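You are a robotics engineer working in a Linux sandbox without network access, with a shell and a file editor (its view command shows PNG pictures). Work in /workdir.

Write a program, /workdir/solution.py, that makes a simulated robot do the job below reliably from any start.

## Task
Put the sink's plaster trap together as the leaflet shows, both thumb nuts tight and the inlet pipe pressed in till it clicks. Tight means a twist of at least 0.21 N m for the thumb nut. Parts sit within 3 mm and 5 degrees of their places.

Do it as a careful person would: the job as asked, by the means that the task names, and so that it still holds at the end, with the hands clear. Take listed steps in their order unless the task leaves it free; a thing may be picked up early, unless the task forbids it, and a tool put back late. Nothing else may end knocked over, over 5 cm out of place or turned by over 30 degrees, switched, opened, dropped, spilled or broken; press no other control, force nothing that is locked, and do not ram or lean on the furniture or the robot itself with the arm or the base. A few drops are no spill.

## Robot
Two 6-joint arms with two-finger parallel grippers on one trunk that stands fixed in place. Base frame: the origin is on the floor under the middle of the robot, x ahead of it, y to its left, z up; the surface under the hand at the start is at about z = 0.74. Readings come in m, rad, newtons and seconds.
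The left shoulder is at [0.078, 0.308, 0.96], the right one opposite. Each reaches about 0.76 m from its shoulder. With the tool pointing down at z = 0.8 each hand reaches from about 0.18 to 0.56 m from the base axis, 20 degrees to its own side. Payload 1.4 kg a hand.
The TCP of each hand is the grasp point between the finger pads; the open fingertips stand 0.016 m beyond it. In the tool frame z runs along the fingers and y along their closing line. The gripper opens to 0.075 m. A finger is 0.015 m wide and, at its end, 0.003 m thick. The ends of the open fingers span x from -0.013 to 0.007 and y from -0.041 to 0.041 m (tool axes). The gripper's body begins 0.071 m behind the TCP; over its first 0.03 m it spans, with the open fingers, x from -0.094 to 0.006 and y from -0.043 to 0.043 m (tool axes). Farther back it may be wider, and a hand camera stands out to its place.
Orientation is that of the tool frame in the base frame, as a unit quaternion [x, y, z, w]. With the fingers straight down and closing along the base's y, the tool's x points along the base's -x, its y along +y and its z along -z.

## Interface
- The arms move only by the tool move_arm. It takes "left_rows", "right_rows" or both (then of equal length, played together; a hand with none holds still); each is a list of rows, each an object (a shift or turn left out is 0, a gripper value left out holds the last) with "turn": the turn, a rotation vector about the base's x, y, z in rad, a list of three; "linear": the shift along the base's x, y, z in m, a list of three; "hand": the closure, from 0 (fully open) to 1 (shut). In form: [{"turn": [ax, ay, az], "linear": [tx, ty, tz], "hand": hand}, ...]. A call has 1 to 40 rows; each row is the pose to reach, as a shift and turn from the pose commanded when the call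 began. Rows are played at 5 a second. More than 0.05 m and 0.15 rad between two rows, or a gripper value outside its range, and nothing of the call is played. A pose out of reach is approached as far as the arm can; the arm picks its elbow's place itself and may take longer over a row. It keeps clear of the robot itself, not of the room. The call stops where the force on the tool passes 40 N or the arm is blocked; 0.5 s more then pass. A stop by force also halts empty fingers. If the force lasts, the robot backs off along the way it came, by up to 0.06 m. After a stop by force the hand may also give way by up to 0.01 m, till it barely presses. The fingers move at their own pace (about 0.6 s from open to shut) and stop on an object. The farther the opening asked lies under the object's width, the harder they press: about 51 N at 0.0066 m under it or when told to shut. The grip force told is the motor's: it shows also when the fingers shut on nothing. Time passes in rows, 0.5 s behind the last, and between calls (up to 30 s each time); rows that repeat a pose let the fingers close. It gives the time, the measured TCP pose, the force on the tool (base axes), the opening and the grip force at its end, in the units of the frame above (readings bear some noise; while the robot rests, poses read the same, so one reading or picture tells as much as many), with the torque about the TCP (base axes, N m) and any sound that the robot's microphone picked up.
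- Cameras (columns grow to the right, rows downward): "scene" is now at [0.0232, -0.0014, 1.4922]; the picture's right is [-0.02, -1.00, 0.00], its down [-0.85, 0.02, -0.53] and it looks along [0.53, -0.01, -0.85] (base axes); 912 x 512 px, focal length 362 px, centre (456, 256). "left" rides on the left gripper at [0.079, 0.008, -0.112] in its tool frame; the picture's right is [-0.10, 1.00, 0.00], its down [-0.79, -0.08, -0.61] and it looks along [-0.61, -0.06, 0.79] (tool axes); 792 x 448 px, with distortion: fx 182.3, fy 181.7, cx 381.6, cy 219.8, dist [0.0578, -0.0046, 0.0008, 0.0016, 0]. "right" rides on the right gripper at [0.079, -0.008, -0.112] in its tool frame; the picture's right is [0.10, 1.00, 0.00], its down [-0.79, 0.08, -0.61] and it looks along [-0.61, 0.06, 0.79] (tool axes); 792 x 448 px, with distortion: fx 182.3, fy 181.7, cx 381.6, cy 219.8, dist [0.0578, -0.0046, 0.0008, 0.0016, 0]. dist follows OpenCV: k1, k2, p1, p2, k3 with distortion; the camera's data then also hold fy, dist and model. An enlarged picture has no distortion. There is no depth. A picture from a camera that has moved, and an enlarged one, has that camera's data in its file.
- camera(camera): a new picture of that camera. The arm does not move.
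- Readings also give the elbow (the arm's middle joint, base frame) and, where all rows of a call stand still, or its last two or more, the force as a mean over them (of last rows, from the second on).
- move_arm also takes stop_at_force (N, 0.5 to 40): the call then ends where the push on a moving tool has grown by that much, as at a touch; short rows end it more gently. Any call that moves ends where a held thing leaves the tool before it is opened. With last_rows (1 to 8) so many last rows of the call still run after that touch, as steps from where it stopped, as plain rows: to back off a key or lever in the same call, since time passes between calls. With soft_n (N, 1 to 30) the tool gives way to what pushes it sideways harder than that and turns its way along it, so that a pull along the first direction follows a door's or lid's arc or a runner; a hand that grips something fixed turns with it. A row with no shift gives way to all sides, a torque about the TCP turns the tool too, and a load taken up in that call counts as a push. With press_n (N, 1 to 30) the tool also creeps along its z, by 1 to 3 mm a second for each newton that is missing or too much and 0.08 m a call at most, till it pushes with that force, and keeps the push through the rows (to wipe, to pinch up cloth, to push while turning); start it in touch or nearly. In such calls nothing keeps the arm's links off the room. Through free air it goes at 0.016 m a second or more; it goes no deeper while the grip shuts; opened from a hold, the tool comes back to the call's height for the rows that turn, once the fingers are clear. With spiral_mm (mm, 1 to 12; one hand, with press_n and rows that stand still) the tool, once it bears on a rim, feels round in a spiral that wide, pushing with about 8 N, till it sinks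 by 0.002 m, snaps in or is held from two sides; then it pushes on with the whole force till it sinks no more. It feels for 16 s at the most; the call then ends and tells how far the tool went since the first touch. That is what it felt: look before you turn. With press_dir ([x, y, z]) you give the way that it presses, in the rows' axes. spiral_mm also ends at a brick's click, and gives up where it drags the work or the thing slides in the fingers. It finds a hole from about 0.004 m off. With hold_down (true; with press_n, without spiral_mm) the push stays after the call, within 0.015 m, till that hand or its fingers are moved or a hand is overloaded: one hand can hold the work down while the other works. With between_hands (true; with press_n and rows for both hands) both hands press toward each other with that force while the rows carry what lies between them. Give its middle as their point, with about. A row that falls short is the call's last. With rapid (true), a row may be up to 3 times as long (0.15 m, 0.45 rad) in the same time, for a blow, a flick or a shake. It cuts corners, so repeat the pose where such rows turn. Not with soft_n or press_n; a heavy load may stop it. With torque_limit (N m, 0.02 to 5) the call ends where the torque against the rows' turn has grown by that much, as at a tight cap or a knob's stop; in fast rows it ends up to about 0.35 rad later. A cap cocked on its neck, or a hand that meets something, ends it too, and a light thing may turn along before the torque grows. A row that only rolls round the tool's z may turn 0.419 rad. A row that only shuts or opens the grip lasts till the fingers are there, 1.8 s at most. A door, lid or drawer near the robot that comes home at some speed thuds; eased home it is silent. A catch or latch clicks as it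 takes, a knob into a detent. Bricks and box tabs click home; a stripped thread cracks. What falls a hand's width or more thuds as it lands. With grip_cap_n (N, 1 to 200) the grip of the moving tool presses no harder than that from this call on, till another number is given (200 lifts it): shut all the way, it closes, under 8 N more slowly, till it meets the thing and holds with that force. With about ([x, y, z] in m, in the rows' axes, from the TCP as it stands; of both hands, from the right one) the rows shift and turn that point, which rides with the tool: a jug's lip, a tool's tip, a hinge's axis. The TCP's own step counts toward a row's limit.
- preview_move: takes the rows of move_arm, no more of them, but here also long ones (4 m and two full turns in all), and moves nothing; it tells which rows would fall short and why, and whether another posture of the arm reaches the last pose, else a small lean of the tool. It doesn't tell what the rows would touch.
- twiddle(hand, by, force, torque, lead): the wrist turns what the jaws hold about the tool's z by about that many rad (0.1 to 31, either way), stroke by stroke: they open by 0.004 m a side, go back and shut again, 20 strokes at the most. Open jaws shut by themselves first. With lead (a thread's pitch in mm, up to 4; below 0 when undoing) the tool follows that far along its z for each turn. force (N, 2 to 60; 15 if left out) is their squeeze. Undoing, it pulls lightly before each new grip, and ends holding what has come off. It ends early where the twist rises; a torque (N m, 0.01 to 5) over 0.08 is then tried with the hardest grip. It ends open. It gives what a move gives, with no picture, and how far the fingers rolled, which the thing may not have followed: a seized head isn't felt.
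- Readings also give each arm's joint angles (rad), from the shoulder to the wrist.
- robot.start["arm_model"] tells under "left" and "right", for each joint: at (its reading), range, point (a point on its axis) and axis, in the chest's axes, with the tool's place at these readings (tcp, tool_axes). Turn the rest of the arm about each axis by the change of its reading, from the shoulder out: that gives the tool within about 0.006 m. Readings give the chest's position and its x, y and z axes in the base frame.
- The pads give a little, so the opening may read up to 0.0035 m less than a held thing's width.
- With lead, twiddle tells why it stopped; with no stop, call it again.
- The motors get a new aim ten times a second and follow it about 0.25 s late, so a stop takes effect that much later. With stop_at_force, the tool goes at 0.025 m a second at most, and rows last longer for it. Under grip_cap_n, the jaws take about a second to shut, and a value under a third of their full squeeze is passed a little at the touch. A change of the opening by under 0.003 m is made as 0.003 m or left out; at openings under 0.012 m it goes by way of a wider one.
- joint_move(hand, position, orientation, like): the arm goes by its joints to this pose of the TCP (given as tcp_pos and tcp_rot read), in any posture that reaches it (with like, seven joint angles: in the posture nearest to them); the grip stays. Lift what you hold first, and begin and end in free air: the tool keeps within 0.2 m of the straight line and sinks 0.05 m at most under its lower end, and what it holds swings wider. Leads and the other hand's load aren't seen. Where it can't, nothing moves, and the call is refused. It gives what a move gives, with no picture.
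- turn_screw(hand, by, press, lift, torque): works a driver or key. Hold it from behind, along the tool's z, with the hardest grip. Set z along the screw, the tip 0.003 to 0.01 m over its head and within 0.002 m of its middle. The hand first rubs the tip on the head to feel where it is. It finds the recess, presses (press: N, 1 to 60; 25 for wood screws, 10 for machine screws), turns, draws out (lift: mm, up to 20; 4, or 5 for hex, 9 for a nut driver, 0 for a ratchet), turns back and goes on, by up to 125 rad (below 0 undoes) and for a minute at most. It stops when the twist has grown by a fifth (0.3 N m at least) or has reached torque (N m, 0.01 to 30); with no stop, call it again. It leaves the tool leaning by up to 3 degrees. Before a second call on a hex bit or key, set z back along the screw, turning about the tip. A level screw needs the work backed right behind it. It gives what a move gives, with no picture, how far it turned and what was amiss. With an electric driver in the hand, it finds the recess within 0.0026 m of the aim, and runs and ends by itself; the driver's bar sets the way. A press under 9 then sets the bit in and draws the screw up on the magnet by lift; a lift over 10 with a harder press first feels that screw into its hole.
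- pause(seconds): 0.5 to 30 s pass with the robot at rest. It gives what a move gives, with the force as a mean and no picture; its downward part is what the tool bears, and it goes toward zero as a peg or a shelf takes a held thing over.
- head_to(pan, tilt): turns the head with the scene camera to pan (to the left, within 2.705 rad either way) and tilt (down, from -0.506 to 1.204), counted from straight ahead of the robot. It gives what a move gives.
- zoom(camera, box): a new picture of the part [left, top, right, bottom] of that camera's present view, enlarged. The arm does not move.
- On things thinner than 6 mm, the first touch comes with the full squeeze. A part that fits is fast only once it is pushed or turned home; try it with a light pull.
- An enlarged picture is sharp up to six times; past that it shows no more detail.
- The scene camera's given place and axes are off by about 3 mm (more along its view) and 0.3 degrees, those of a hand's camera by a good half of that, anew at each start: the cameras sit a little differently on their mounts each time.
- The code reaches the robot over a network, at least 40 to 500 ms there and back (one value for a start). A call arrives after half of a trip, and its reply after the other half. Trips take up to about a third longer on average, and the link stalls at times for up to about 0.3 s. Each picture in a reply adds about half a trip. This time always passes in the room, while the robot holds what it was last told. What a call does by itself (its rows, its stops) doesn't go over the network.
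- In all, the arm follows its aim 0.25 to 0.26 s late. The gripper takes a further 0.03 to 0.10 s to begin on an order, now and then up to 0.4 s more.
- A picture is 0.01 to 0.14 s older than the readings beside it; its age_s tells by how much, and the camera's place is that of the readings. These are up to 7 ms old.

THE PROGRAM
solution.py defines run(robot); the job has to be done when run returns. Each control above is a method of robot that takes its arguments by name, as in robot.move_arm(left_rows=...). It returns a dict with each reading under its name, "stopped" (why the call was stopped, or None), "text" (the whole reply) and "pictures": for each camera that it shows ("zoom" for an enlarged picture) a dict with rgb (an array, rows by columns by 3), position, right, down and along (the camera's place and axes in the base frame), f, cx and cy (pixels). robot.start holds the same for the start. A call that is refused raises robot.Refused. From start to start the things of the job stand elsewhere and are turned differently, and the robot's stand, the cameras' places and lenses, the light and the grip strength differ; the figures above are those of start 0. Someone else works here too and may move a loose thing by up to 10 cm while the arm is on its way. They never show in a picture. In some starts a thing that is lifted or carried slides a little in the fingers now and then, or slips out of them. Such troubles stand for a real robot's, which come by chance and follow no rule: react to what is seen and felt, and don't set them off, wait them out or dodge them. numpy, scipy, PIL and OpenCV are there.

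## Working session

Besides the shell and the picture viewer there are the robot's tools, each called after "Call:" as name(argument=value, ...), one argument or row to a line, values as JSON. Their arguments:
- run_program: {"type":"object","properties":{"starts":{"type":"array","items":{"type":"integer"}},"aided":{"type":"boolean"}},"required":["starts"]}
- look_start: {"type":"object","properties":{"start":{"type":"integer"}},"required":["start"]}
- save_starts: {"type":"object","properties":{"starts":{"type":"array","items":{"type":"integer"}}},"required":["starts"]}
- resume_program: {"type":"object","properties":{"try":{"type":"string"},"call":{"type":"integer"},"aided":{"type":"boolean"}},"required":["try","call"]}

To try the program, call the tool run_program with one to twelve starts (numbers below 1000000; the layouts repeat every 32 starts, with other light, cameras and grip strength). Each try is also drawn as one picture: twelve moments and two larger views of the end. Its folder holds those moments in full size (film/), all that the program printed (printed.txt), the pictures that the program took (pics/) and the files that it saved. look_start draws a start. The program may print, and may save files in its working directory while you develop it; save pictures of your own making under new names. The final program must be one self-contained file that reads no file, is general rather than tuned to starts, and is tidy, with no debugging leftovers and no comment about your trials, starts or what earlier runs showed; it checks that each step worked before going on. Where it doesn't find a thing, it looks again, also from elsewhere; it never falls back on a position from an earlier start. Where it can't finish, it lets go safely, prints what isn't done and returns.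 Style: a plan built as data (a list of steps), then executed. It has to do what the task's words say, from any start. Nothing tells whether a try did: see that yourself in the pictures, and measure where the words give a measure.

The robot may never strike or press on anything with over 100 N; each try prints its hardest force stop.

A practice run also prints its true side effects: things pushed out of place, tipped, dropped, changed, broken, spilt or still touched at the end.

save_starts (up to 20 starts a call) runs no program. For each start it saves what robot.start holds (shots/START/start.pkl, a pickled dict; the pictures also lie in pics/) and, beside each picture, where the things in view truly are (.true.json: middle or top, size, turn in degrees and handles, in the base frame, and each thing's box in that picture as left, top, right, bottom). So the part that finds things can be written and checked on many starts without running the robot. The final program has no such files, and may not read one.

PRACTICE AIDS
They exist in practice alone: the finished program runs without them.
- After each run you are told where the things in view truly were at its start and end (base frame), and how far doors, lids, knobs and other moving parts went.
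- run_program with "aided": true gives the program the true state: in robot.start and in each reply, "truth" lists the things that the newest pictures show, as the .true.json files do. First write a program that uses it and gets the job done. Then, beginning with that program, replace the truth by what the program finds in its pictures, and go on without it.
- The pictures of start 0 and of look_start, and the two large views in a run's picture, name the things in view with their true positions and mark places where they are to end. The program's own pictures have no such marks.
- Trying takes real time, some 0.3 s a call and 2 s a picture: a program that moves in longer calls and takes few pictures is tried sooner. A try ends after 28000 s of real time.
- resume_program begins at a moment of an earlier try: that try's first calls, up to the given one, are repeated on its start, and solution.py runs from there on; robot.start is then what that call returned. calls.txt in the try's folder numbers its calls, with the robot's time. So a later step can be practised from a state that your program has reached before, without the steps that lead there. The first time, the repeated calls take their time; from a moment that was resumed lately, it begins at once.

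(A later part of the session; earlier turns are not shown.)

Call:
run_program(
  starts=[0,2,3,4,5,6,7,8,9,10,11,13],
  aided=true,
)

```text
start 0: the program ran to its end; ended at 799 s after 640 calls; force stops 0; side effects: none; picture: runs/032_start0/film.png
truly, at the start (base frame, m): trap tank middle [0.561, -0.047, 0.792], turned -87.0 degrees; tall blue weir middle [0.5, 0.15, 0.784], turned -90.0 degrees; middle yellow weir middle [0.5, 0.11, 0.779], turned -90.0 degrees; low green weir middle [0.5, 0.19, 0.774], turned -90.0 degrees; strainer basket middle [0.476, -0.218, 0.778], turned -163.0 degrees; trap lid middle [0.382, -0.042, 0.753], turned -91.0 degrees; thumb nut middle [0.394, -0.247, 0.748], turned -44.0 degrees; thumb nut middle [0.404, -0.185, 0.748], turned -117.0 degrees; inlet pipe middle [0.588, -0.231, 0.759], turned 141.0 degrees; yellow pot middle [0.4, 0.352, 0.754], turned -78.0 degrees; brown mailer right front ear middle [0.338, 0.499, 0.741], turned to -0.0 degrees (shut 90.0, open 0.0); brown mailer right inner wall middle [0.411, 0.434, 0.741], turned to 0.0 degrees (shut 90.0, open 0.0); brown mailer right wall top middle [0.411, 0.462, 0.741], turned to 0.0 degrees (shut 90.0, open 0.0); brown mailer right outer wall middle [0.411, 0.491, 0.741], turned to -0.0 degrees (shut 90.0, open 0.0); plaster tablet middle [0.485, 0.348, 0.75], turned -4.0 degrees; brown mailer right back ear middle [0.484, 0.499, 0.741], turned to 0.0 degrees (shut 90.0, open 0.0)
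truly, at the end (base frame, m): trap tank middle [0.403, -0.072, 0.792], turned -132.0 degrees; tall blue weir middle [0.431, -0.042, 0.782], turned -132.0 degrees; middle yellow weir middle [0.404, -0.072, 0.777], turned -132.0 degrees; low green weir middle [0.376, -0.102, 0.772], turned -132.0 degrees; strainer basket middle [0.454, -0.015, 0.782], turned -133.0 degrees; trap lid middle [0.369, 0.247, 0.768], turned -90.0 degrees; thumb nut middle [0.394, -0.247, 0.748], turned -44.0 degrees; thumb nut middle [0.404, -0.185, 0.748], turned -117.0 degrees; inlet pipe middle [0.588, -0.231, 0.759], turned 141.0 degrees; brown mailer right front ear middle [0.338, 0.499, 0.741], turned to -0.0 degrees (shut 90.0, open 0.0); brown mailer front wall middle [0.337, 0.62, 0.741], turned to 0.0 degrees (shut 90.0, open 0.0); brown mailer right wall top middle [0.411, 0.462, 0.741], turned to 0.0 degrees (shut 90.0, open 0.0); yellow pot middle [0.401, 0.354, 0.754], turned -78.0 degrees; brown mailer right outer wall middle [0.411, 0.491, 0.741], turned to -0.0 degrees (shut 90.0, open 0.0); brown mailer right inner wall middle [0.411, 0.434, 0.741], turned to 0.0 degrees (shut 90.0, open 0.0); brown mailer middle [0.411, 0.62, 0.741], turned -90.0 degrees
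truly, parts that move: brown mailer right front ear turns from 90 (shut) to 0 (open) degrees: -0 at the start, -0 to -0 on the way, -0 at the end; brown mailer right inner wall turns from 90 (shut) to 0 (open) degrees: 0 at the start, 0 to 0 on the way, 0 at the end; brown mailer right wall top turns from 90 (shut) to 0 (open) degrees: 0 at the start, 0 to 0 on the way, 0 at the end; brown mailer right outer wall turns from 90 (shut) to 0 (open) degrees: -0 at the start, -0 to -0 on the way, -0 at the end; brown mailer right back ear turns from 90 (shut) to 0 (open) degrees: 0 at the start, 0 to 0 on the way, 0 at the end; brown mailer front wall turns from 90 (shut) to 0 (open) degrees: 0 at the start, 0 to 0 on the way, 0 at the end; brown mailer right lid wing turns from 90 (shut) to 0 (open) degrees: 0 at the start, 0 to 0 on the way, 0 at the end

start 2: the program ran to its end; ended at 308 s after 142 calls; force stops 0; side effects: none; picture: runs/032_start2/film.png
truly, at the start (base frame, m): trap tank middle [0.481, -0.065, 0.792], turned -180.0 degrees; tall blue weir middle [0.7, 0.0, 0.784], turned 180.0 degrees; middle yellow weir middle [0.66, 0.0, 0.779], turned 180.0 degrees; low green weir middle [0.74, 0.0, 0.774], turned 180.0 degrees; strainer basket middle [0.275, -0.226, 0.778], turned -51.0 degrees; trap lid middle [0.521, 0.138, 0.753], turned 179.0 degrees; thumb nut middle [0.362, 0.168, 0.748], turned -124.0 degrees; thumb nut middle [0.279, 0.062, 0.748], turned 142.0 degrees; inlet pipe middle [0.281, -0.025, 0.759], turned 40.0 degrees; trap leaflet middle [0.549, -0.281, 0.873], turned 176.0 degrees
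truly, at the end (base frame, m): trap tank middle [0.328, -0.025, 0.792], turned 179.0 degrees; tall blue weir middle [0.37, -0.026, 0.782], turned 179.0 degrees; middle yellow weir middle [0.329, -0.024, 0.777], turned 180.0 degrees; low green weir middle [0.742, -0.011, 0.774], turned -180.0 degrees; strainer basket middle [0.275, -0.226, 0.778], turned -51.0 degrees; trap lid middle [0.472, 0.139, 0.753], turned 89.0 degrees; thumb nut middle [0.362, 0.168, 0.748], turned -124.0 degrees; thumb nut middle [0.279, 0.062, 0.748], turned 142.0 degrees; inlet pipe middle [0.274, 0.176, 0.759], turned -25.0 degrees
truly, parts that move: brown mailer right inner wall turns from 90 (shut) to 0 (open) degrees: 0 at the start, 0 to 0 on the way, 0 at the end; brown mailer right outer wall turns from 90 (shut) to 0 (open) degrees: -0 at the start, -0 to -0 on the way, -0 at the end; brown mailer right back ear turns from 90 (shut) to 0 (open) degrees: 0 at the start, 0 to 0 on the way, 0 at the end; brown mailer right front ear turns from 90 (shut) to 0 (open) degrees: -0 at the start, -0 to -0 on the way, -0 at the end; brown mailer right lid wing turns from 90 (shut) to 0 (open) degrees: 0 at the start, 0 to 0 on the way, 0 at the end; brown mailer right wall top turns from 90 (shut) to 0 (open) degrees: 0 at the start, 0 to 0 on the way, 0 at the end

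start 3: the program ran to its end; ended at 471 s after 224 calls; force stops 0; side effects: none; picture: runs/032_start3/film.png
truly, at the start (base frame, m): trap tank middle [0.626, -0.049, 0.792], turned -87.0 degrees; tall blue weir middle [0.55, 0.15, 0.784], turned -90.0 degrees; middle yellow weir middle [0.55, 0.11, 0.779], turned -90.0 degrees; low green weir middle [0.55, 0.19, 0.774], turned -90.0 degrees; strainer basket middle [0.458, -0.274, 0.778], turned 108.0 degrees; trap lid middle [0.437, -0.061, 0.753], turned -85.0 degrees; thumb nut middle [0.389, -0.266, 0.748], turned -100.0 degrees; thumb nut middle [0.537, -0.273, 0.748], turned 83.0 degrees; inlet pipe middle [0.634, -0.262, 0.759], turned -37.0 degrees; brown mailer right front ear middle [0.388, 0.499, 0.741], turned to -0.0 degrees (shut 90.0, open 0.0); yellow pot middle [0.45, 0.352, 0.754], turned -78.0 degrees; brown mailer right inner wall middle [0.461, 0.434, 0.741], turned to 0.0 degrees (shut 90.0, open 0.0); brown mailer right wall top middle [0.461, 0.462, 0.741], turned to 0.0 degrees (shut 90.0, open 0.0); brown mailer right outer wall middle [0.461, 0.491, 0.741], turned to -0.0 degrees (shut 90.0, open 0.0); brown mailer front wall middle [0.387, 0.62, 0.741], turned to 0.0 degrees (shut 90.0, open 0.0); plaster tablet middle [0.535, 0.348, 0.75], turned -4.0 degrees
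truly, at the end (base frame, m): trap tank middle [0.438, -0.143, 0.792], turned -162.0 degrees; tall blue weir middle [0.478, -0.131, 0.782], turned -161.0 degrees; middle yellow weir middle [0.439, -0.143, 0.777], turned -161.0 degrees; strainer basket middle [0.509, -0.12, 0.782], turned 111.0 degrees; trap lid middle [0.409, 0.252, 0.768], turned -89.0 degrees; thumb nut middle [0.389, -0.266, 0.748], turned -100.0 degrees; thumb nut middle [0.537, -0.273, 0.748], turned 83.0 degrees; inlet pipe middle [0.634, -0.262, 0.759], turned -37.0 degrees; yellow pot middle [0.452, 0.354, 0.754], turned -78.0 degrees; plaster tablet middle [0.535, 0.348, 0.75], turned -4.0 degrees; brown mailer right inner wall middle [0.461, 0.434, 0.741], turned to 0.0 degrees (shut 90.0, open 0.0); brown mailer right wall top middle [0.461, 0.462, 0.741], turned to 0.0 degrees (shut 90.0, open 0.0); brown mailer right outer wall middle [0.461, 0.491, 0.741], turned to -0.0 degrees (shut 90.0, open 0.0); brown mailer right front ear middle [0.388, 0.499, 0.741], turned to -0.0 degrees (shut 90.0, open 0.0); brown mailer right back ear middle [0.534, 0.499, 0.741], turned to 0.0 degrees (shut 90.0, open 0.0); brown mailer right lid wing middle [0.609, 0.51, 0.741], turned to 0.0 degrees (shut 90.0, open 0.0)
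truly, parts that move: brown mailer right front ear turns from 90 (shut) to 0 (open) degrees: -0 at the start, -0 to -0 on the way, -0 at the end; brown mailer right inner wall turns from 90 (shut) to 0 (open) degrees: 0 at the start, 0 to 0 on the way, 0 at the end; brown mailer right wall top turns from 90 (shut) to 0 (open) degrees: 0 at the start, 0 to 0 on the way, 0 at the end; brown mailer right outer wall turns from 90 (shut) to 0 (open) degrees: -0 at the start, -0 to -0 on the way, -0 at the end; brown mailer front wall turns from 90 (shut) to 0 (open) degrees: 0 at the start, 0 to 0 on the way, 0 at the end; brown mailer right back ear turns from 90 (shut) to 0 (open) degrees: 0 at the start, 0 to 0 on the way, 0 at the end; brown mailer right lid wing turns from 90 (shut) to 0 (open) degrees: 0 at the start, 0 to 0 on the way, 0 at the end

start 4: the program ran to its end; ended at 873 s after 584 calls; force stops 0; side effects: none; picture: runs/032_start4/film.png
truly, at the start (base frame, m): trap tank middle [0.578, -0.05, 0.792], turned -93.0 degrees; tall blue weir middle [0.5, 0.15, 0.784], turned -90.0 degrees; middle yellow weir middle [0.5, 0.11, 0.779], turned -90.0 degrees; low green weir middle [0.5, 0.19, 0.774], turned -90.0 degrees; strainer basket middle [0.495, -0.245, 0.778], turned 68.0 degrees; trap lid middle [0.387, -0.053, 0.753], turned -93.0 degrees; thumb nut middle [0.308, -0.245, 0.748], turned -61.0 degrees; thumb nut middle [0.385, -0.215, 0.748], turned -137.0 degrees; inlet pipe middle [0.658, -0.279, 0.759], turned -152.0 degrees; brown mailer right front ear middle [0.338, 0.499, 0.741], turned to -0.0 degrees (shut 90.0, open 0.0); yellow pot middle [0.4, 0.352, 0.754], turned -78.0 degrees; brown mailer right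 inner wall middle [0.411, 0.434, 0.741], turned to 0.0 degrees (shut 90.0, open 0.0); brown mailer right wall top middle [0.411, 0.462, 0.741], turned to 0.0 degrees (shut 90.0, open 0.0); brown mailer right outer wall middle [0.411, 0.491, 0.741], turned to -0.0 degrees (shut 90.0, open 0.0); plaster tablet middle [0.485, 0.348, 0.75], turned -4.0 degrees; brown mailer right back ear middle [0.484, 0.499, 0.741], turned to 0.0 degrees (shut 90.0, open 0.0)
truly, at the end (base frame, m): trap tank middle [0.395, -0.086, 0.792], turned -153.0 degrees; tall blue weir middle [0.432, -0.068, 0.782], turned -153.0 degrees; middle yellow weir middle [0.396, -0.086, 0.777], turned -153.0 degrees; low green weir middle [0.359, -0.105, 0.772], turned -153.0 degrees; strainer basket middle [0.462, -0.051, 0.782], turned 79.0 degrees; trap lid middle [0.37, 0.258, 0.768], turned -89.0 degrees; thumb nut middle [0.308, -0.245, 0.748], turned -61.0 degrees; thumb nut middle [0.385, -0.215, 0.748], turned -137.0 degrees; inlet pipe middle [0.658, -0.279, 0.759], turned -152.0 degrees; brown mailer right front ear middle [0.338, 0.499, 0.741], turned to -0.0 degrees (shut 90.0, open 0.0); brown mailer front wall middle [0.337, 0.62, 0.741], turned to 0.0 degrees (shut 90.0, open 0.0); brown mailer right wall top middle [0.411, 0.462, 0.741], turned to 0.0 degrees (shut 90.0, open 0.0); brown mailer right outer wall middle [0.411, 0.491, 0.741], turned to -0.0 degrees (shut 90.0, open 0.0); brown mailer right inner wall middle [0.411, 0.434, 0.741], turned to 0.0 degrees (shut 90.0, open 0.0); yellow pot middle [0.408, 0.359, 0.756], turned -78.0 degrees; brown mailer middle [0.411, 0.62, 0.741], turned -90.0 degrees
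truly, parts that move: brown mailer right front ear turns from 90 (shut) to 0 (open) degrees: -0 at the start, -0 to -0 on the way, -0 at the end; brown mailer right inner wall turns from 90 (shut) to 0 (open) degrees: 0 at the start, 0 to 0 on the way, 0 at the end; brown mailer right wall top turns from 90 (shut) to 0 (open) degrees: 0 at the start, 0 to 0 on the way, 0 at the end; brown mailer right outer wall turns from 90 (shut) to 0 (open) degrees: -0 at the start, -0 to -0 on the way, -0 at the end; brown mailer right back ear turns from 90 (shut) to 0 (open) degrees: 0 at the start, 0 to 0 on the way, 0 at the end; brown mailer front wall turns from 90 (shut) to 0 (open) degrees: 0 at the start, 0 to 0 on the way, 0 at the end; brown mailer right lid wing turns from 90 (shut) to 0 (open) degrees: 0 at the start, 0 to 0 on the way, 0 at the end

start 5: the program ran to its end; ended at 315 s after 151 calls; force stops 0; side effects: none; picture: runs/032_start5/film.png
truly, at the start (base frame, m): trap tank middle [0.539, -0.048, 0.792], turned -89.0 degrees; tall blue weir middle [0.45, 0.15, 0.784], turned -90.0 degrees; middle yellow weir middle [0.45, 0.11, 0.779], turned -90.0 degrees; low green weir middle [0.45, 0.19, 0.774], turned -90.0 degrees; strainer basket middle [0.515, -0.216, 0.778], turned -150.0 degrees; trap lid middle [0.306, -0.051, 0.753], turned -111.0 degrees; thumb nut middle [0.571, -0.292, 0.748], turned -43.0 degrees; thumb nut middle [0.321, -0.223, 0.748], turned -131.0 degrees; inlet pipe middle [0.408, -0.239, 0.759], turned 89.0 degrees; yellow pot middle [0.35, 0.352, 0.754], turned -78.0 degrees; plaster tablet middle [0.435, 0.348, 0.75], turned -4.0 degrees
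truly, at the end (base frame, m): trap tank middle [0.544, -0.051, 0.792], turned -86.0 degrees; tall blue weir middle [0.54, -0.009, 0.782], turned -86.0 degrees; middle yellow weir middle [0.543, -0.051, 0.777], turned -86.0 degrees; low green weir middle [0.547, -0.092, 0.772], turned -86.0 degrees; strainer basket middle [0.565, -0.187, 0.763], turned -168.0 degrees; trap lid middle [0.306, -0.051, 0.753], turned -111.0 degrees; thumb nut middle [0.571, -0.292, 0.748], turned -43.0 degrees; thumb nut middle [0.321, -0.223, 0.748], turned -131.0 degrees; inlet pipe middle [0.408, -0.239, 0.759], turned 89.0 degrees; brown mailer right front ear middle [0.288, 0.499, 0.741], turned to -0.0 degrees (shut 90.0, open 0.0); brown mailer right wall top middle [0.361, 0.462, 0.741], turned to 0.0 degrees (shut 90.0, open 0.0); brown mailer right inner wall middle [0.361, 0.434, 0.741], turned to 0.0 degrees (shut 90.0, open 0.0); yellow pot middle [0.35, 0.352, 0.754], turned -78.0 degrees; brown mailer right outer wall middle [0.361, 0.491, 0.741], turned to -0.0 degrees (shut 90.0, open 0.0); brown mailer front wall middle [0.287, 0.62, 0.741], turned to 0.0 degrees (shut 90.0, open 0.0); brown mailer middle [0.361, 0.62, 0.741], turned -90.0 degrees
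truly, parts that move: brown mailer right front ear turns from 90 (shut) to 0 (open) degrees: -0 at the start, -0 to -0 on the way, -0 at the end; brown mailer right wall top turns from 90 (shut) to 0 (open) degrees: 0 at the start, 0 to 0 on the way, 0 at the end; brown mailer right inner wall turns from 90 (shut) to 0 (open) degrees: 0 at the start, 0 to 0 on the way, 0 at the end; brown mailer right outer wall turns from 90 (shut) to 0 (open) degrees: -0 at the start, -0 to -0 on the way, -0 at the end; brown mailer front wall turns from 90 (shut) to 0 (open) degrees: 0 at the start, 0 to 0 on the way, 0 at the end; brown mailer right back ear turns from 90 (shut) to 0 (open) degrees: 0 at the start, 0 to 0 on the way, 0 at the end

start 6: the program ran to its end; ended at 531 s after 233 calls; force stops 0; side effects: trap lid is still touched; picture: runs/032_start6/film.png
truly, at the start (base frame, m): trap tank middle [0.494, -0.082, 0.792], turned 180.0 degrees; tall blue weir middle [0.7, 0.0, 0.784], turned 180.0 degrees; middle yellow weir middle [0.66, 0.0, 0.779], turned 180.0 degrees; low green weir middle [0.74, 0.0, 0.774], turned 180.0 degrees; strainer basket middle [0.315, -0.09, 0.778], turned 122.0 degrees; trap lid middle [0.517, 0.121, 0.753], turned 173.0 degrees; thumb nut middle [0.371, 0.137, 0.748], turned 17.0 degrees; thumb nut middle [0.239, 0.135, 0.748], turned -99.0 degrees; inlet pipe middle [0.293, 0.078, 0.759], turned 94.0 degrees; trap leaflet middle [0.579, -0.307, 0.873], turned 179.0 degrees
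truly, at the end (base frame, m): trap tank middle [0.328, -0.067, 0.792], turned -166.0 degrees; tall blue weir middle [0.368, -0.057, 0.782], turned -167.0 degrees; middle yellow weir middle [0.329, -0.067, 0.777], turned -167.0 degrees; low green weir middle [0.289, -0.077, 0.772], turned -166.0 degrees; strainer basket middle [0.402, -0.049, 0.782], turned 93.0 degrees; trap lid middle [0.345, -0.063, 0.879], turned -166.0 degrees; thumb nut middle [0.371, 0.137, 0.748], turned 17.0 degrees; thumb nut middle [0.239, 0.135, 0.748], turned -99.0 degrees; inlet pipe middle [0.293, 0.078, 0.759], turned 94.0 degrees; trap leaflet middle [0.579, -0.307, 0.873], turned 179.0 degrees
truly, parts that move: brown mailer right inner wall turns from 90 (shut) to 0 (open) degrees: 0 at the start, 0 to 0 on the way, 0 at the end; brown mailer right wall top turns from 90 (shut) to 0 (open) degrees: 0 at the start, 0 to 0 on the way, 0 at the end; brown mailer right outer wall turns from 90 (shut) to 0 (open) degrees: -0 at the start, -0 to -0 on the way, -0 at the end; brown mailer right back ear turns from 90 (shut) to 0 (open) degrees: 0 at the start, 0 to 0 on the way, 0 at the end; brown mailer right front ear turns from 90 (shut) to 0 (open) degrees: -0 at the start, -0 to -0 on the way, -0 at the end

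start 7: the program ran to its end; ended at 893 s after 638 calls; force stops 0; side effects: none; picture: runs/032_start7/film.png
truly, at the start (base frame, m): trap tank middle [0.627, 0.002, 0.792], turned -90.0 degrees; tall blue weir middle [0.55, 0.2, 0.784], turned -90.0 degrees; middle yellow weir middle [0.55, 0.16, 0.779], turned -90.0 degrees; low green weir middle [0.55, 0.24, 0.774], turned -90.0 degrees; strainer basket middle [0.489, -0.133, 0.778], turned 160.0 degrees; trap lid middle [0.429, -0.001, 0.753], turned -180.0 degrees; thumb nut middle [0.588, -0.195, 0.748], turned -24.0 degrees; thumb nut middle [0.694, -0.196, 0.748], turned 144.0 degrees; inlet pipe middle [0.379, -0.187, 0.759], turned 180.0 degrees; yellow pot middle [0.45, 0.402, 0.754], turned -78.0 degrees; brown mailer right front ear middle [0.388, 0.549, 0.741], turned to -0.0 degrees (shut 90.0, open 0.0); brown mailer right inner wall middle [0.461, 0.484, 0.741], turned to 0.0 degrees (shut 90.0, open 0.0); brown mailer right wall top middle [0.461, 0.512, 0.741], turned to 0.0 degrees (shut 90.0, open 0.0); brown mailer right outer wall middle [0.461, 0.541, 0.741], turned to -0.0 degrees (shut 90.0, open 0.0); plaster tablet middle [0.535, 0.398, 0.75], turned -4.0 degrees; brown mailer front wall middle [0.386, 0.67, 0.741], turned to 0.0 degrees (shut 90.0, open 0.0)
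truly, at the end (base frame, m): trap tank middle [0.429, 0.016, 0.792], turned -105.0 degrees; tall blue weir middle [0.44, 0.056, 0.782], turned -105.0 degrees; middle yellow weir middle [0.43, 0.016, 0.777], turned -105.0 degrees; low green weir middle [0.419, -0.023, 0.772], turned -105.0 degrees; strainer basket middle [0.449, 0.088, 0.782], turned 119.0 degrees; trap lid middle [0.412, 0.324, 0.77], turned 93.0 degrees; thumb nut middle [0.588, -0.195, 0.748], turned -24.0 degrees; thumb nut middle [0.694, -0.196, 0.748], turned 144.0 degrees; inlet pipe middle [0.379, -0.187, 0.759], turned 179.0 degrees; brown mailer right front ear middle [0.388, 0.549, 0.741], turned to -0.0 degrees (shut 90.0, open 0.0); yellow pot middle [0.456, 0.409, 0.754], turned -78.0 degrees; brown mailer right inner wall middle [0.461, 0.484, 0.741], turned to 0.0 degrees (shut 90.0, open 0.0); brown mailer right wall top middle [0.461, 0.512, 0.741], turned to 0.0 degrees (shut 90.0, open 0.0); brown mailer right outer wall middle [0.461, 0.541, 0.741], turned to -0.0 degrees (shut 90.0, open 0.0); brown mailer front wall middle [0.386, 0.67, 0.741], turned to 0.0 degrees (shut 90.0, open 0.0); brown mailer middle [0.461, 0.67, 0.741], turned -90.0 degrees
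truly, parts that move: brown mailer right front ear turns from 90 (shut) to 0 (open) degrees: -0 at the start, -0 to -0 on the way, -0 at the end; brown mailer right inner wall turns from 90 (shut) to 0 (open) degrees: 0 at the start, 0 to 0 on the way, 0 at the end; brown mailer right wall top turns from 90 (shut) to 0 (open) degrees: 0 at the start, 0 to 0 on the way, 0 at the end; brown mailer right outer wall turns from 90 (shut) to 0 (open) degrees: -0 at the start, -0 to -0 on the way, -0 at the end; brown mailer front wall turns from 90 (shut) to 0 (open) degrees: 0 at the start, 0 to 0 on the way, 0 at the end; brown mailer right back ear turns from 90 (shut) to 0 (open) degrees: 0 at the start, 0 to 0 on the way, 0 at the end; brown mailer right lid wing turns from 90 (shut) to 0 (open) degrees: 0 at the start, 0 to 0 on the way, 0 at the end

start 8: the program ran to its end; ended at 446 s after 200 calls; force stops 0; side effects: none; picture: runs/032_start8/film.png
truly, at the start (base frame, m): trap tank middle [0.619, 0.018, 0.792], turned -96.0 degrees; tall blue weir middle [0.55, 0.25, 0.784], turned -90.0 degrees; middle yellow weir middle [0.55, 0.21, 0.779], turned -90.0 degrees; low green weir middle [0.55, 0.29, 0.774], turned -90.0 degrees; strainer basket middle [0.482, -0.105, 0.778], turned -57.0 degrees; trap lid middle [0.428, 0.054, 0.753], turned -86.0 degrees; thumb nut middle [0.533, -0.171, 0.748], turned 4.0 degrees; thumb nut middle [0.69, -0.155, 0.748], turned -94.0 degrees; inlet pipe middle [0.601, -0.154, 0.759], turned 131.0 degrees; yellow pot middle [0.45, 0.452, 0.754], turned -78.0 degrees; brown mailer right front ear middle [0.388, 0.599, 0.741], turned to -0.0 degrees (shut 90.0, open 0.0); brown mailer right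 inner wall middle [0.461, 0.534, 0.741], turned to 0.0 degrees (shut 90.0, open 0.0); brown mailer right wall top middle [0.461, 0.562, 0.741], turned to 0.0 degrees (shut 90.0, open 0.0); brown mailer right outer wall middle [0.461, 0.591, 0.741], turned to -0.0 degrees (shut 90.0, open 0.0); plaster tablet middle [0.535, 0.448, 0.75], turned -4.0 degrees; brown mailer front wall middle [0.387, 0.72, 0.741], turned to 0.0 degrees (shut 90.0, open 0.0)
truly, at the end (base frame, m): trap tank middle [0.399, 0.128, 0.792], turned -97.0 degrees; tall blue weir middle [0.404, 0.168, 0.782], turned -96.0 degrees; middle yellow weir middle [0.399, 0.128, 0.777], turned -97.0 degrees; low green weir middle [0.395, 0.087, 0.772], turned -97.0 degrees; strainer basket middle [0.407, 0.203, 0.782], turned -142.0 degrees; trap lid middle [0.409, 0.351, 0.768], turned -90.0 degrees; thumb nut middle [0.533, -0.171, 0.748], turned 4.0 degrees; thumb nut middle [0.69, -0.155, 0.748], turned -94.0 degrees; inlet pipe middle [0.601, -0.154, 0.759], turned 131.0 degrees; yellow pot middle [0.452, 0.454, 0.754], turned -78.0 degrees; plaster tablet middle [0.535, 0.448, 0.75], turned -4.0 degrees; brown mailer right inner wall middle [0.461, 0.534, 0.741], turned to 0.0 degrees (shut 90.0, open 0.0); brown mailer right wall top middle [0.461, 0.562, 0.741], turned to 0.0 degrees (shut 90.0, open 0.0); brown mailer right outer wall middle [0.461, 0.591, 0.741], turned to -0.0 degrees (shut 90.0, open 0.0); brown mailer right front ear middle [0.388, 0.599, 0.741], turned to -0.0 degrees (shut 90.0, open 0.0); brown mailer right back ear middle [0.534, 0.599, 0.741], turned to 0.0 degrees (shut 90.0, open 0.0)
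truly, parts that move: brown mailer right front ear turns from 90 (shut) to 0 (open) degrees: -0 at the start, -0 to -0 on the way, -0 at the end; brown mailer right inner wall turns from 90 (shut) to 0 (open) degrees: 0 at the start, 0 to 0 on the way, 0 at the end; brown mailer right wall top turns from 90 (shut) to 0 (open) degrees: 0 at the start, 0 to 0 on the way, 0 at the end; brown mailer right outer wall turns from 90 (shut) to 0 (open) degrees: -0 at the start, -0 to -0 on the way, -0 at the end; brown mailer front wall turns from 90 (shut) to 0 (open) degrees: 0 at the start, 0 to 0 on the way, 0 at the end; brown mailer right back ear turns from 90 (shut) to 0 (open) degrees: 0 at the start, 0 to 0 on the way, 0 at the end; brown mailer right lid wing turns from 90 (shut) to 0 (open) degrees: 0 at the start, 0 to 0 on the way, 0 at the end

start 9: the program ran to its end; ended at 387 s after 189 calls; force stops 0; side effects: none; picture: runs/032_start9/film.png
truly, at the start (base frame, m): trap tank middle [0.53, -0.057, 0.792], turned -86.0 degrees; tall blue weir middle [0.45, 0.15, 0.784], turned -90.0 degrees; middle yellow weir middle [0.45, 0.11, 0.779], turned -90.0 degrees; low green weir middle [0.45, 0.19, 0.774], turned -90.0 degrees; strainer basket middle [0.482, -0.238, 0.778], turned -173.0 degrees; trap lid middle [0.329, -0.079, 0.753], turned -85.0 degrees; thumb nut middle [0.244, -0.243, 0.748], turned 122.0 degrees; thumb nut middle [0.619, -0.224, 0.748], turned 93.0 degrees; inlet pipe middle [0.343, -0.231, 0.759], turned -163.0 degrees; yellow pot middle [0.35, 0.352, 0.754], turned -78.0 degrees; brown mailer right inner wall middle [0.361, 0.434, 0.741], turned to 0.0 degrees (shut 90.0, open 0.0); brown mailer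 right wall top middle [0.361, 0.462, 0.741], turned to 0.0 degrees (shut 90.0, open 0.0); brown mailer right front ear middle [0.288, 0.499, 0.741], turned to -0.0 degrees (shut 90.0, open 0.0); brown mailer right outer wall middle [0.361, 0.491, 0.741], turned to -0.0 degrees (shut 90.0, open 0.0); plaster tablet middle [0.435, 0.348, 0.75], turned -4.0 degrees; brown mailer right back ear middle [0.434, 0.499, 0.741], turned to 0.0 degrees (shut 90.0, open 0.0)
truly, at the end (base frame, m): trap tank middle [0.344, -0.042, 0.792], turned -116.0 degrees; tall blue weir middle [0.363, -0.005, 0.782], turned -116.0 degrees; middle yellow weir middle [0.344, -0.042, 0.777], turned -116.0 degrees; low green weir middle [0.327, -0.079, 0.772], turned -116.0 degrees; strainer basket middle [0.377, 0.027, 0.782], turned -142.0 degrees; trap lid middle [0.308, 0.245, 0.768], turned -90.0 degrees; thumb nut middle [0.244, -0.243, 0.748], turned 122.0 degrees; thumb nut middle [0.619, -0.224, 0.748], turned 93.0 degrees; inlet pipe middle [0.343, -0.231, 0.759], turned -163.0 degrees; yellow pot middle [0.352, 0.355, 0.754], turned -78.0 degrees; plaster tablet middle [0.435, 0.348, 0.75], turned -4.0 degrees; brown mailer right inner wall middle [0.361, 0.434, 0.741], turned to 0.0 degrees (shut 90.0, open 0.0); brown mailer right wall top middle [0.361, 0.462, 0.741], turned to 0.0 degrees (shut 90.0, open 0.0); brown mailer right outer wall middle [0.361, 0.491, 0.741], turned to -0.0 degrees (shut 90.0, open 0.0); brown mailer right front ear middle [0.288, 0.499, 0.741], turned to -0.0 degrees (shut 90.0, open 0.0); brown mailer right back ear middle [0.434, 0.499, 0.741], turned to 0.0 degrees (shut 90.0, open 0.0)
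truly, parts that move: brown mailer right inner wall turns from 90 (shut) to 0 (open) degrees: 0 at the start, 0 to 0 on the way, 0 at the end; brown mailer right wall top turns from 90 (shut) to 0 (open) degrees: 0 at the start, 0 to 0 on the way, 0 at the end; brown mailer right front ear turns from 90 (shut) to 0 (open) degrees: -0 at the start, -0 to -0 on the way, -0 at the end; brown mailer right outer wall turns from 90 (shut) to 0 (open) degrees: -0 at the start, -0 to -0 on the way, -0 at the end; brown mailer right back ear turns from 90 (shut) to 0 (open) degrees: 0 at the start, 0 to 0 on the way, 0 at the end; brown mailer front wall turns from 90 (shut) to 0 (open) degrees: 0 at the start, 0 to 0 on the way, 0 at the end; brown mailer right lid wing turns from 90 (shut) to 0 (open) degrees: 0 at the start, 0 to 0 on the way, 0 at the end

start 10: the program ran to its end; ended at 949 s after 622 calls; force stops 0; side effects: none; picture: runs/032_start10/film.png
truly, at the start (base frame, m): trap tank middle [0.574, -0.05, 0.792], turned -91.0 degrees; tall blue weir middle [0.5, 0.2, 0.784], turned -90.0 degrees; middle yellow weir middle [0.5, 0.16, 0.779], turned -90.0 degrees; low green weir middle [0.5, 0.24, 0.774], turned -90.0 degrees; strainer basket middle [0.586, -0.232, 0.778], turned 60.0 degrees; trap lid middle [0.367, -0.018, 0.753], turned -90.0 degrees; thumb nut middle [0.303, -0.191, 0.748], turned 66.0 degrees; thumb nut middle [0.432, -0.152, 0.748], turned 80.0 degrees; inlet pipe middle [0.359, -0.214, 0.759], turned 91.0 degrees; yellow pot middle [0.4, 0.402, 0.754], turned -78.0 degrees; brown mailer right inner wall middle [0.411, 0.484, 0.741], turned to 0.0 degrees (shut 90.0, open 0.0); brown mailer right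 front ear middle [0.338, 0.549, 0.741], turned to -0.0 degrees (shut 90.0, open 0.0); brown mailer right wall top middle [0.411, 0.512, 0.741], turned to 0.0 degrees (shut 90.0, open 0.0); brown mailer right outer wall middle [0.411, 0.541, 0.741], turned to -0.0 degrees (shut 90.0, open 0.0); plaster tablet middle [0.485, 0.398, 0.75], turned -4.0 degrees; brown mailer right back ear middle [0.484, 0.549, 0.741], turned to 0.0 degrees (shut 90.0, open 0.0)
truly, at the end (base frame, m): trap tank middle [0.381, -0.013, 0.792], turned -120.0 degrees; tall blue weir middle [0.401, 0.023, 0.782], turned -120.0 degrees; middle yellow weir middle [0.381, -0.013, 0.777], turned -120.0 degrees; low green weir middle [0.36, -0.049, 0.772], turned -120.0 degrees; strainer basket middle [0.418, 0.051, 0.782], turned 88.0 degrees; trap lid middle [0.343, 0.324, 0.768], turned -87.0 degrees; thumb nut middle [0.303, -0.191, 0.748], turned 66.0 degrees; thumb nut middle [0.432, -0.152, 0.748], turned 80.0 degrees; inlet pipe middle [0.359, -0.214, 0.759], turned 91.0 degrees; brown mailer right front ear middle [0.338, 0.549, 0.741], turned to -0.0 degrees (shut 90.0, open 0.0); yellow pot middle [0.405, 0.406, 0.754], turned -78.0 degrees; brown mailer right inner wall middle [0.411, 0.484, 0.741], turned to 0.0 degrees (shut 90.0, open 0.0); brown mailer right wall top middle [0.411, 0.512, 0.741], turned to 0.0 degrees (shut 90.0, open 0.0); brown mailer right outer wall middle [0.411, 0.541, 0.741], turned to -0.0 degrees (shut 90.0, open 0.0); brown mailer front wall middle [0.336, 0.67, 0.741], turned to 0.0 degrees (shut 90.0, open 0.0); plaster tablet middle [0.485, 0.398, 0.75], turned -4.0 degrees
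truly, parts that move: brown mailer right inner wall turns from 90 (shut) to 0 (open) degrees: 0 at the start, 0 to 0 on the way, 0 at the end; brown mailer right front ear turns from 90 (shut) to 0 (open) degrees: -0 at the start, -0 to -0 on the way, -0 at the end; brown mailer right wall top turns from 90 (shut) to 0 (open) degrees: 0 at the start, 0 to 0 on the way, 0 at the end; brown mailer right outer wall turns from 90 (shut) to 0 (open) degrees: -0 at the start, -0 to -0 on the way, -0 at the end; brown mailer right back ear turns from 90 (shut) to 0 (open) degrees: 0 at the start, 0 to 0 on the way, 0 at the end; brown mailer front wall turns from 90 (shut) to 0 (open) degrees: 0 at the start, 0 to 0 on the way, 0 at the end; brown mailer right lid wing turns from 90 (shut) to 0 (open) degrees: 0 at the start, 0 to 0 on the way, 0 at the end

start 11: the program ran to its end; ended at 364 s after 136 calls; force stops 0; side effects: none; picture: runs/032_start11/film.png
truly, at the start (base frame, m): trap tank middle [0.463, -0.069, 0.792], turned -175.0 degrees; tall blue weir middle [0.7, 0.0, 0.784], turned 180.0 degrees; middle yellow weir middle [0.66, 0.0, 0.779], turned 180.0 degrees; low green weir middle [0.74, 0.0, 0.774], turned 180.0 degrees; strainer basket middle [0.343, 0.077, 0.778], turned 94.0 degrees; trap lid middle [0.727, 0.158, 0.753], turned -179.0 degrees; thumb nut middle [0.306, 0.166, 0.748], turned 8.0 degrees; thumb nut middle [0.307, -0.013, 0.748], turned -90.0 degrees; inlet pipe middle [0.444, 0.086, 0.759], turned -105.0 degrees; trap leaflet middle [0.521, -0.313, 0.873], turned -179.0 degrees
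truly, at the end (base frame, m): trap tank middle [0.373, -0.099, 0.792], turned -175.0 degrees; tall blue weir middle [0.703, -0.012, 0.784], turned -180.0 degrees; middle yellow weir middle [0.373, -0.1, 0.777], turned -175.0 degrees; low green weir middle [0.74, 0.0, 0.774], turned 180.0 degrees; strainer basket middle [0.343, 0.077, 0.778], turned 94.0 degrees; trap lid middle [0.727, 0.158, 0.753], turned -179.0 degrees; thumb nut middle [0.306, 0.166, 0.748], turned 8.0 degrees; thumb nut middle [0.307, -0.013, 0.748], turned -90.0 degrees; inlet pipe middle [0.414, 0.091, 0.76], turned 176.0 degrees; trap leaflet middle [0.521, -0.313, 0.873], turned -179.0 degrees
truly, parts that move: brown mailer right inner wall turns from 90 (shut) to 0 (open) degrees: 0 at the start, 0 to 0 on the way, 0 at the end; brown mailer right outer wall turns from 90 (shut) to 0 (open) degrees: -0 at the start, -0 to -0 on the way, -0 at the end; brown mailer right back ear turns from 90 (shut) to 0 (open) degrees: 0 at the start, 0 to 0 on the way, 0 at the end; brown mailer right front ear turns from 90 (shut) to 0 (open) degrees: -0 at the start, -0 to -0 on the way, -0 at the end; brown mailer right wall top turns from 90 (shut) to 0 (open) degrees: 0 at the start, 0 to 0 on the way, 0 at the end; brown mailer right lid wing turns from 90 (shut) to 0 (open) degrees: 0 at the start, 0 to 0 on the way, 0 at the end

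start 13: the program ran to its end; ended at 841 s after 562 calls; force stops 0; side effects: none; picture: runs/032_start13/film.png
truly, at the start (base frame, m): trap tank middle [0.576, -0.117, 0.792], turned -89.0 degrees; tall blue weir middle [0.5, 0.1, 0.784], turned -90.0 degrees; middle yellow weir middle [0.5, 0.06, 0.779], turned -90.0 degrees; low green weir middle [0.5, 0.14, 0.774], turned -90.0 degrees; strainer basket middle [0.446, -0.265, 0.778], turned 23.0 degrees; trap lid middle [0.372, -0.072, 0.753], turned 104.0 degrees; thumb nut middle [0.376, -0.278, 0.748], turned 55.0 degrees; thumb nut middle [0.534, -0.328, 0.748], turned 59.0 degrees; inlet pipe middle [0.653, -0.274, 0.759], turned 15.0 degrees; brown mailer right front ear middle [0.338, 0.449, 0.741], turned to -0.0 degrees (shut 90.0, open 0.0); yellow pot middle [0.4, 0.302, 0.754], turned -78.0 degrees; brown mailer right inner wall middle [0.411, 0.384, 0.741], turned to 0.0 degrees (shut 90.0, open 0.0); brown mailer right wall top middle [0.411, 0.412, 0.741], turned to 0.0 degrees (shut 90.0, open 0.0); brown mailer right outer wall middle [0.411, 0.441, 0.741], turned to -0.0 degrees (shut 90.0, open 0.0); brown mailer front wall middle [0.336, 0.57, 0.741], turned to 0.0 degrees (shut 90.0, open 0.0); brown mailer right back ear middle [0.484, 0.449, 0.741], turned to 0.0 degrees (shut 90.0, open 0.0)
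truly, at the end (base frame, m): trap tank middle [0.401, -0.096, 0.792], turned -149.0 degrees; tall blue weir middle [0.436, -0.075, 0.782], turned -149.0 degrees; middle yellow weir middle [0.401, -0.095, 0.777], turned -149.0 degrees; low green weir middle [0.366, -0.117, 0.772], turned -149.0 degrees; strainer basket middle [0.465, -0.056, 0.782], turned 45.0 degrees; trap lid middle [0.349, 0.212, 0.769], turned -89.0 degrees; thumb nut middle [0.376, -0.278, 0.748], turned 55.0 degrees; thumb nut middle [0.534, -0.328, 0.748], turned 59.0 degrees; inlet pipe middle [0.653, -0.274, 0.759], turned 15.0 degrees; brown mailer right front ear middle [0.338, 0.449, 0.741], turned to -0.0 degrees (shut 90.0, open 0.0); brown mailer front wall middle [0.336, 0.57, 0.741], turned to 0.0 degrees (shut 90.0, open 0.0); brown mailer right outer wall middle [0.411, 0.441, 0.741], turned to -0.0 degrees (shut 90.0, open 0.0); brown mailer right wall top middle [0.411, 0.412, 0.741], turned to 0.0 degrees (shut 90.0, open 0.0); brown mailer right inner wall middle [0.411, 0.384, 0.741], turned to 0.0 degrees (shut 90.0, open 0.0); brown mailer middle [0.411, 0.57, 0.741], turned -90.0 degrees; yellow pot middle [0.403, 0.304, 0.754], turned -78.0 degrees
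truly, parts that move: brown mailer right front ear turns from 90 (shut) to 0 (open) degrees: -0 at the start, -0 to -0 on the way, -0 at the end; brown mailer right inner wall turns from 90 (shut) to 0 (open) degrees: 0 at the start, 0 to 0 on the way, 0 at the end; brown mailer right wall top turns from 90 (shut) to 0 (open) degrees: 0 at the start, 0 to 0 on the way, 0 at the end; brown mailer right outer wall turns from 90 (shut) to 0 (open) degrees: -0 at the start, -0 to -0 on the way, -0 at the end; brown mailer front wall turns from 90 (shut) to 0 (open) degrees: 0 at the start, 0 to 0 on the way, 0 at the end; brown mailer right back ear turns from 90 (shut) to 0 (open) degrees: 0 at the start, 0 to 0 on the way, 0 at the end; brown mailer right lid wing turns from 90 (shut) to 0 (open) degrees: 0 at the start, 0 to 0 on the way, 0 at the end
```

```bash
cd /workdir; ls runs | tail -20; wc -l src/*.py
```

```text
026_start1
027_start1
028_start1
029_start1
030_start11
030_start2
030_start6
031_start2
032_start0
032_start10
032_start11
032_start13
032_start2
032_start3
032_start4
032_start5
032_start6
032_start7
032_start8
032_start9
  163 src/a_geometry.py
  271 src/b_shapes.py
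  220 src/c_vision.py
   94 src/d_belief.py
  198 src/e_arm.py
  265 src/f_world.py
  416 src/g_plan.py
  364 src/h_job.py
 1991 total
```

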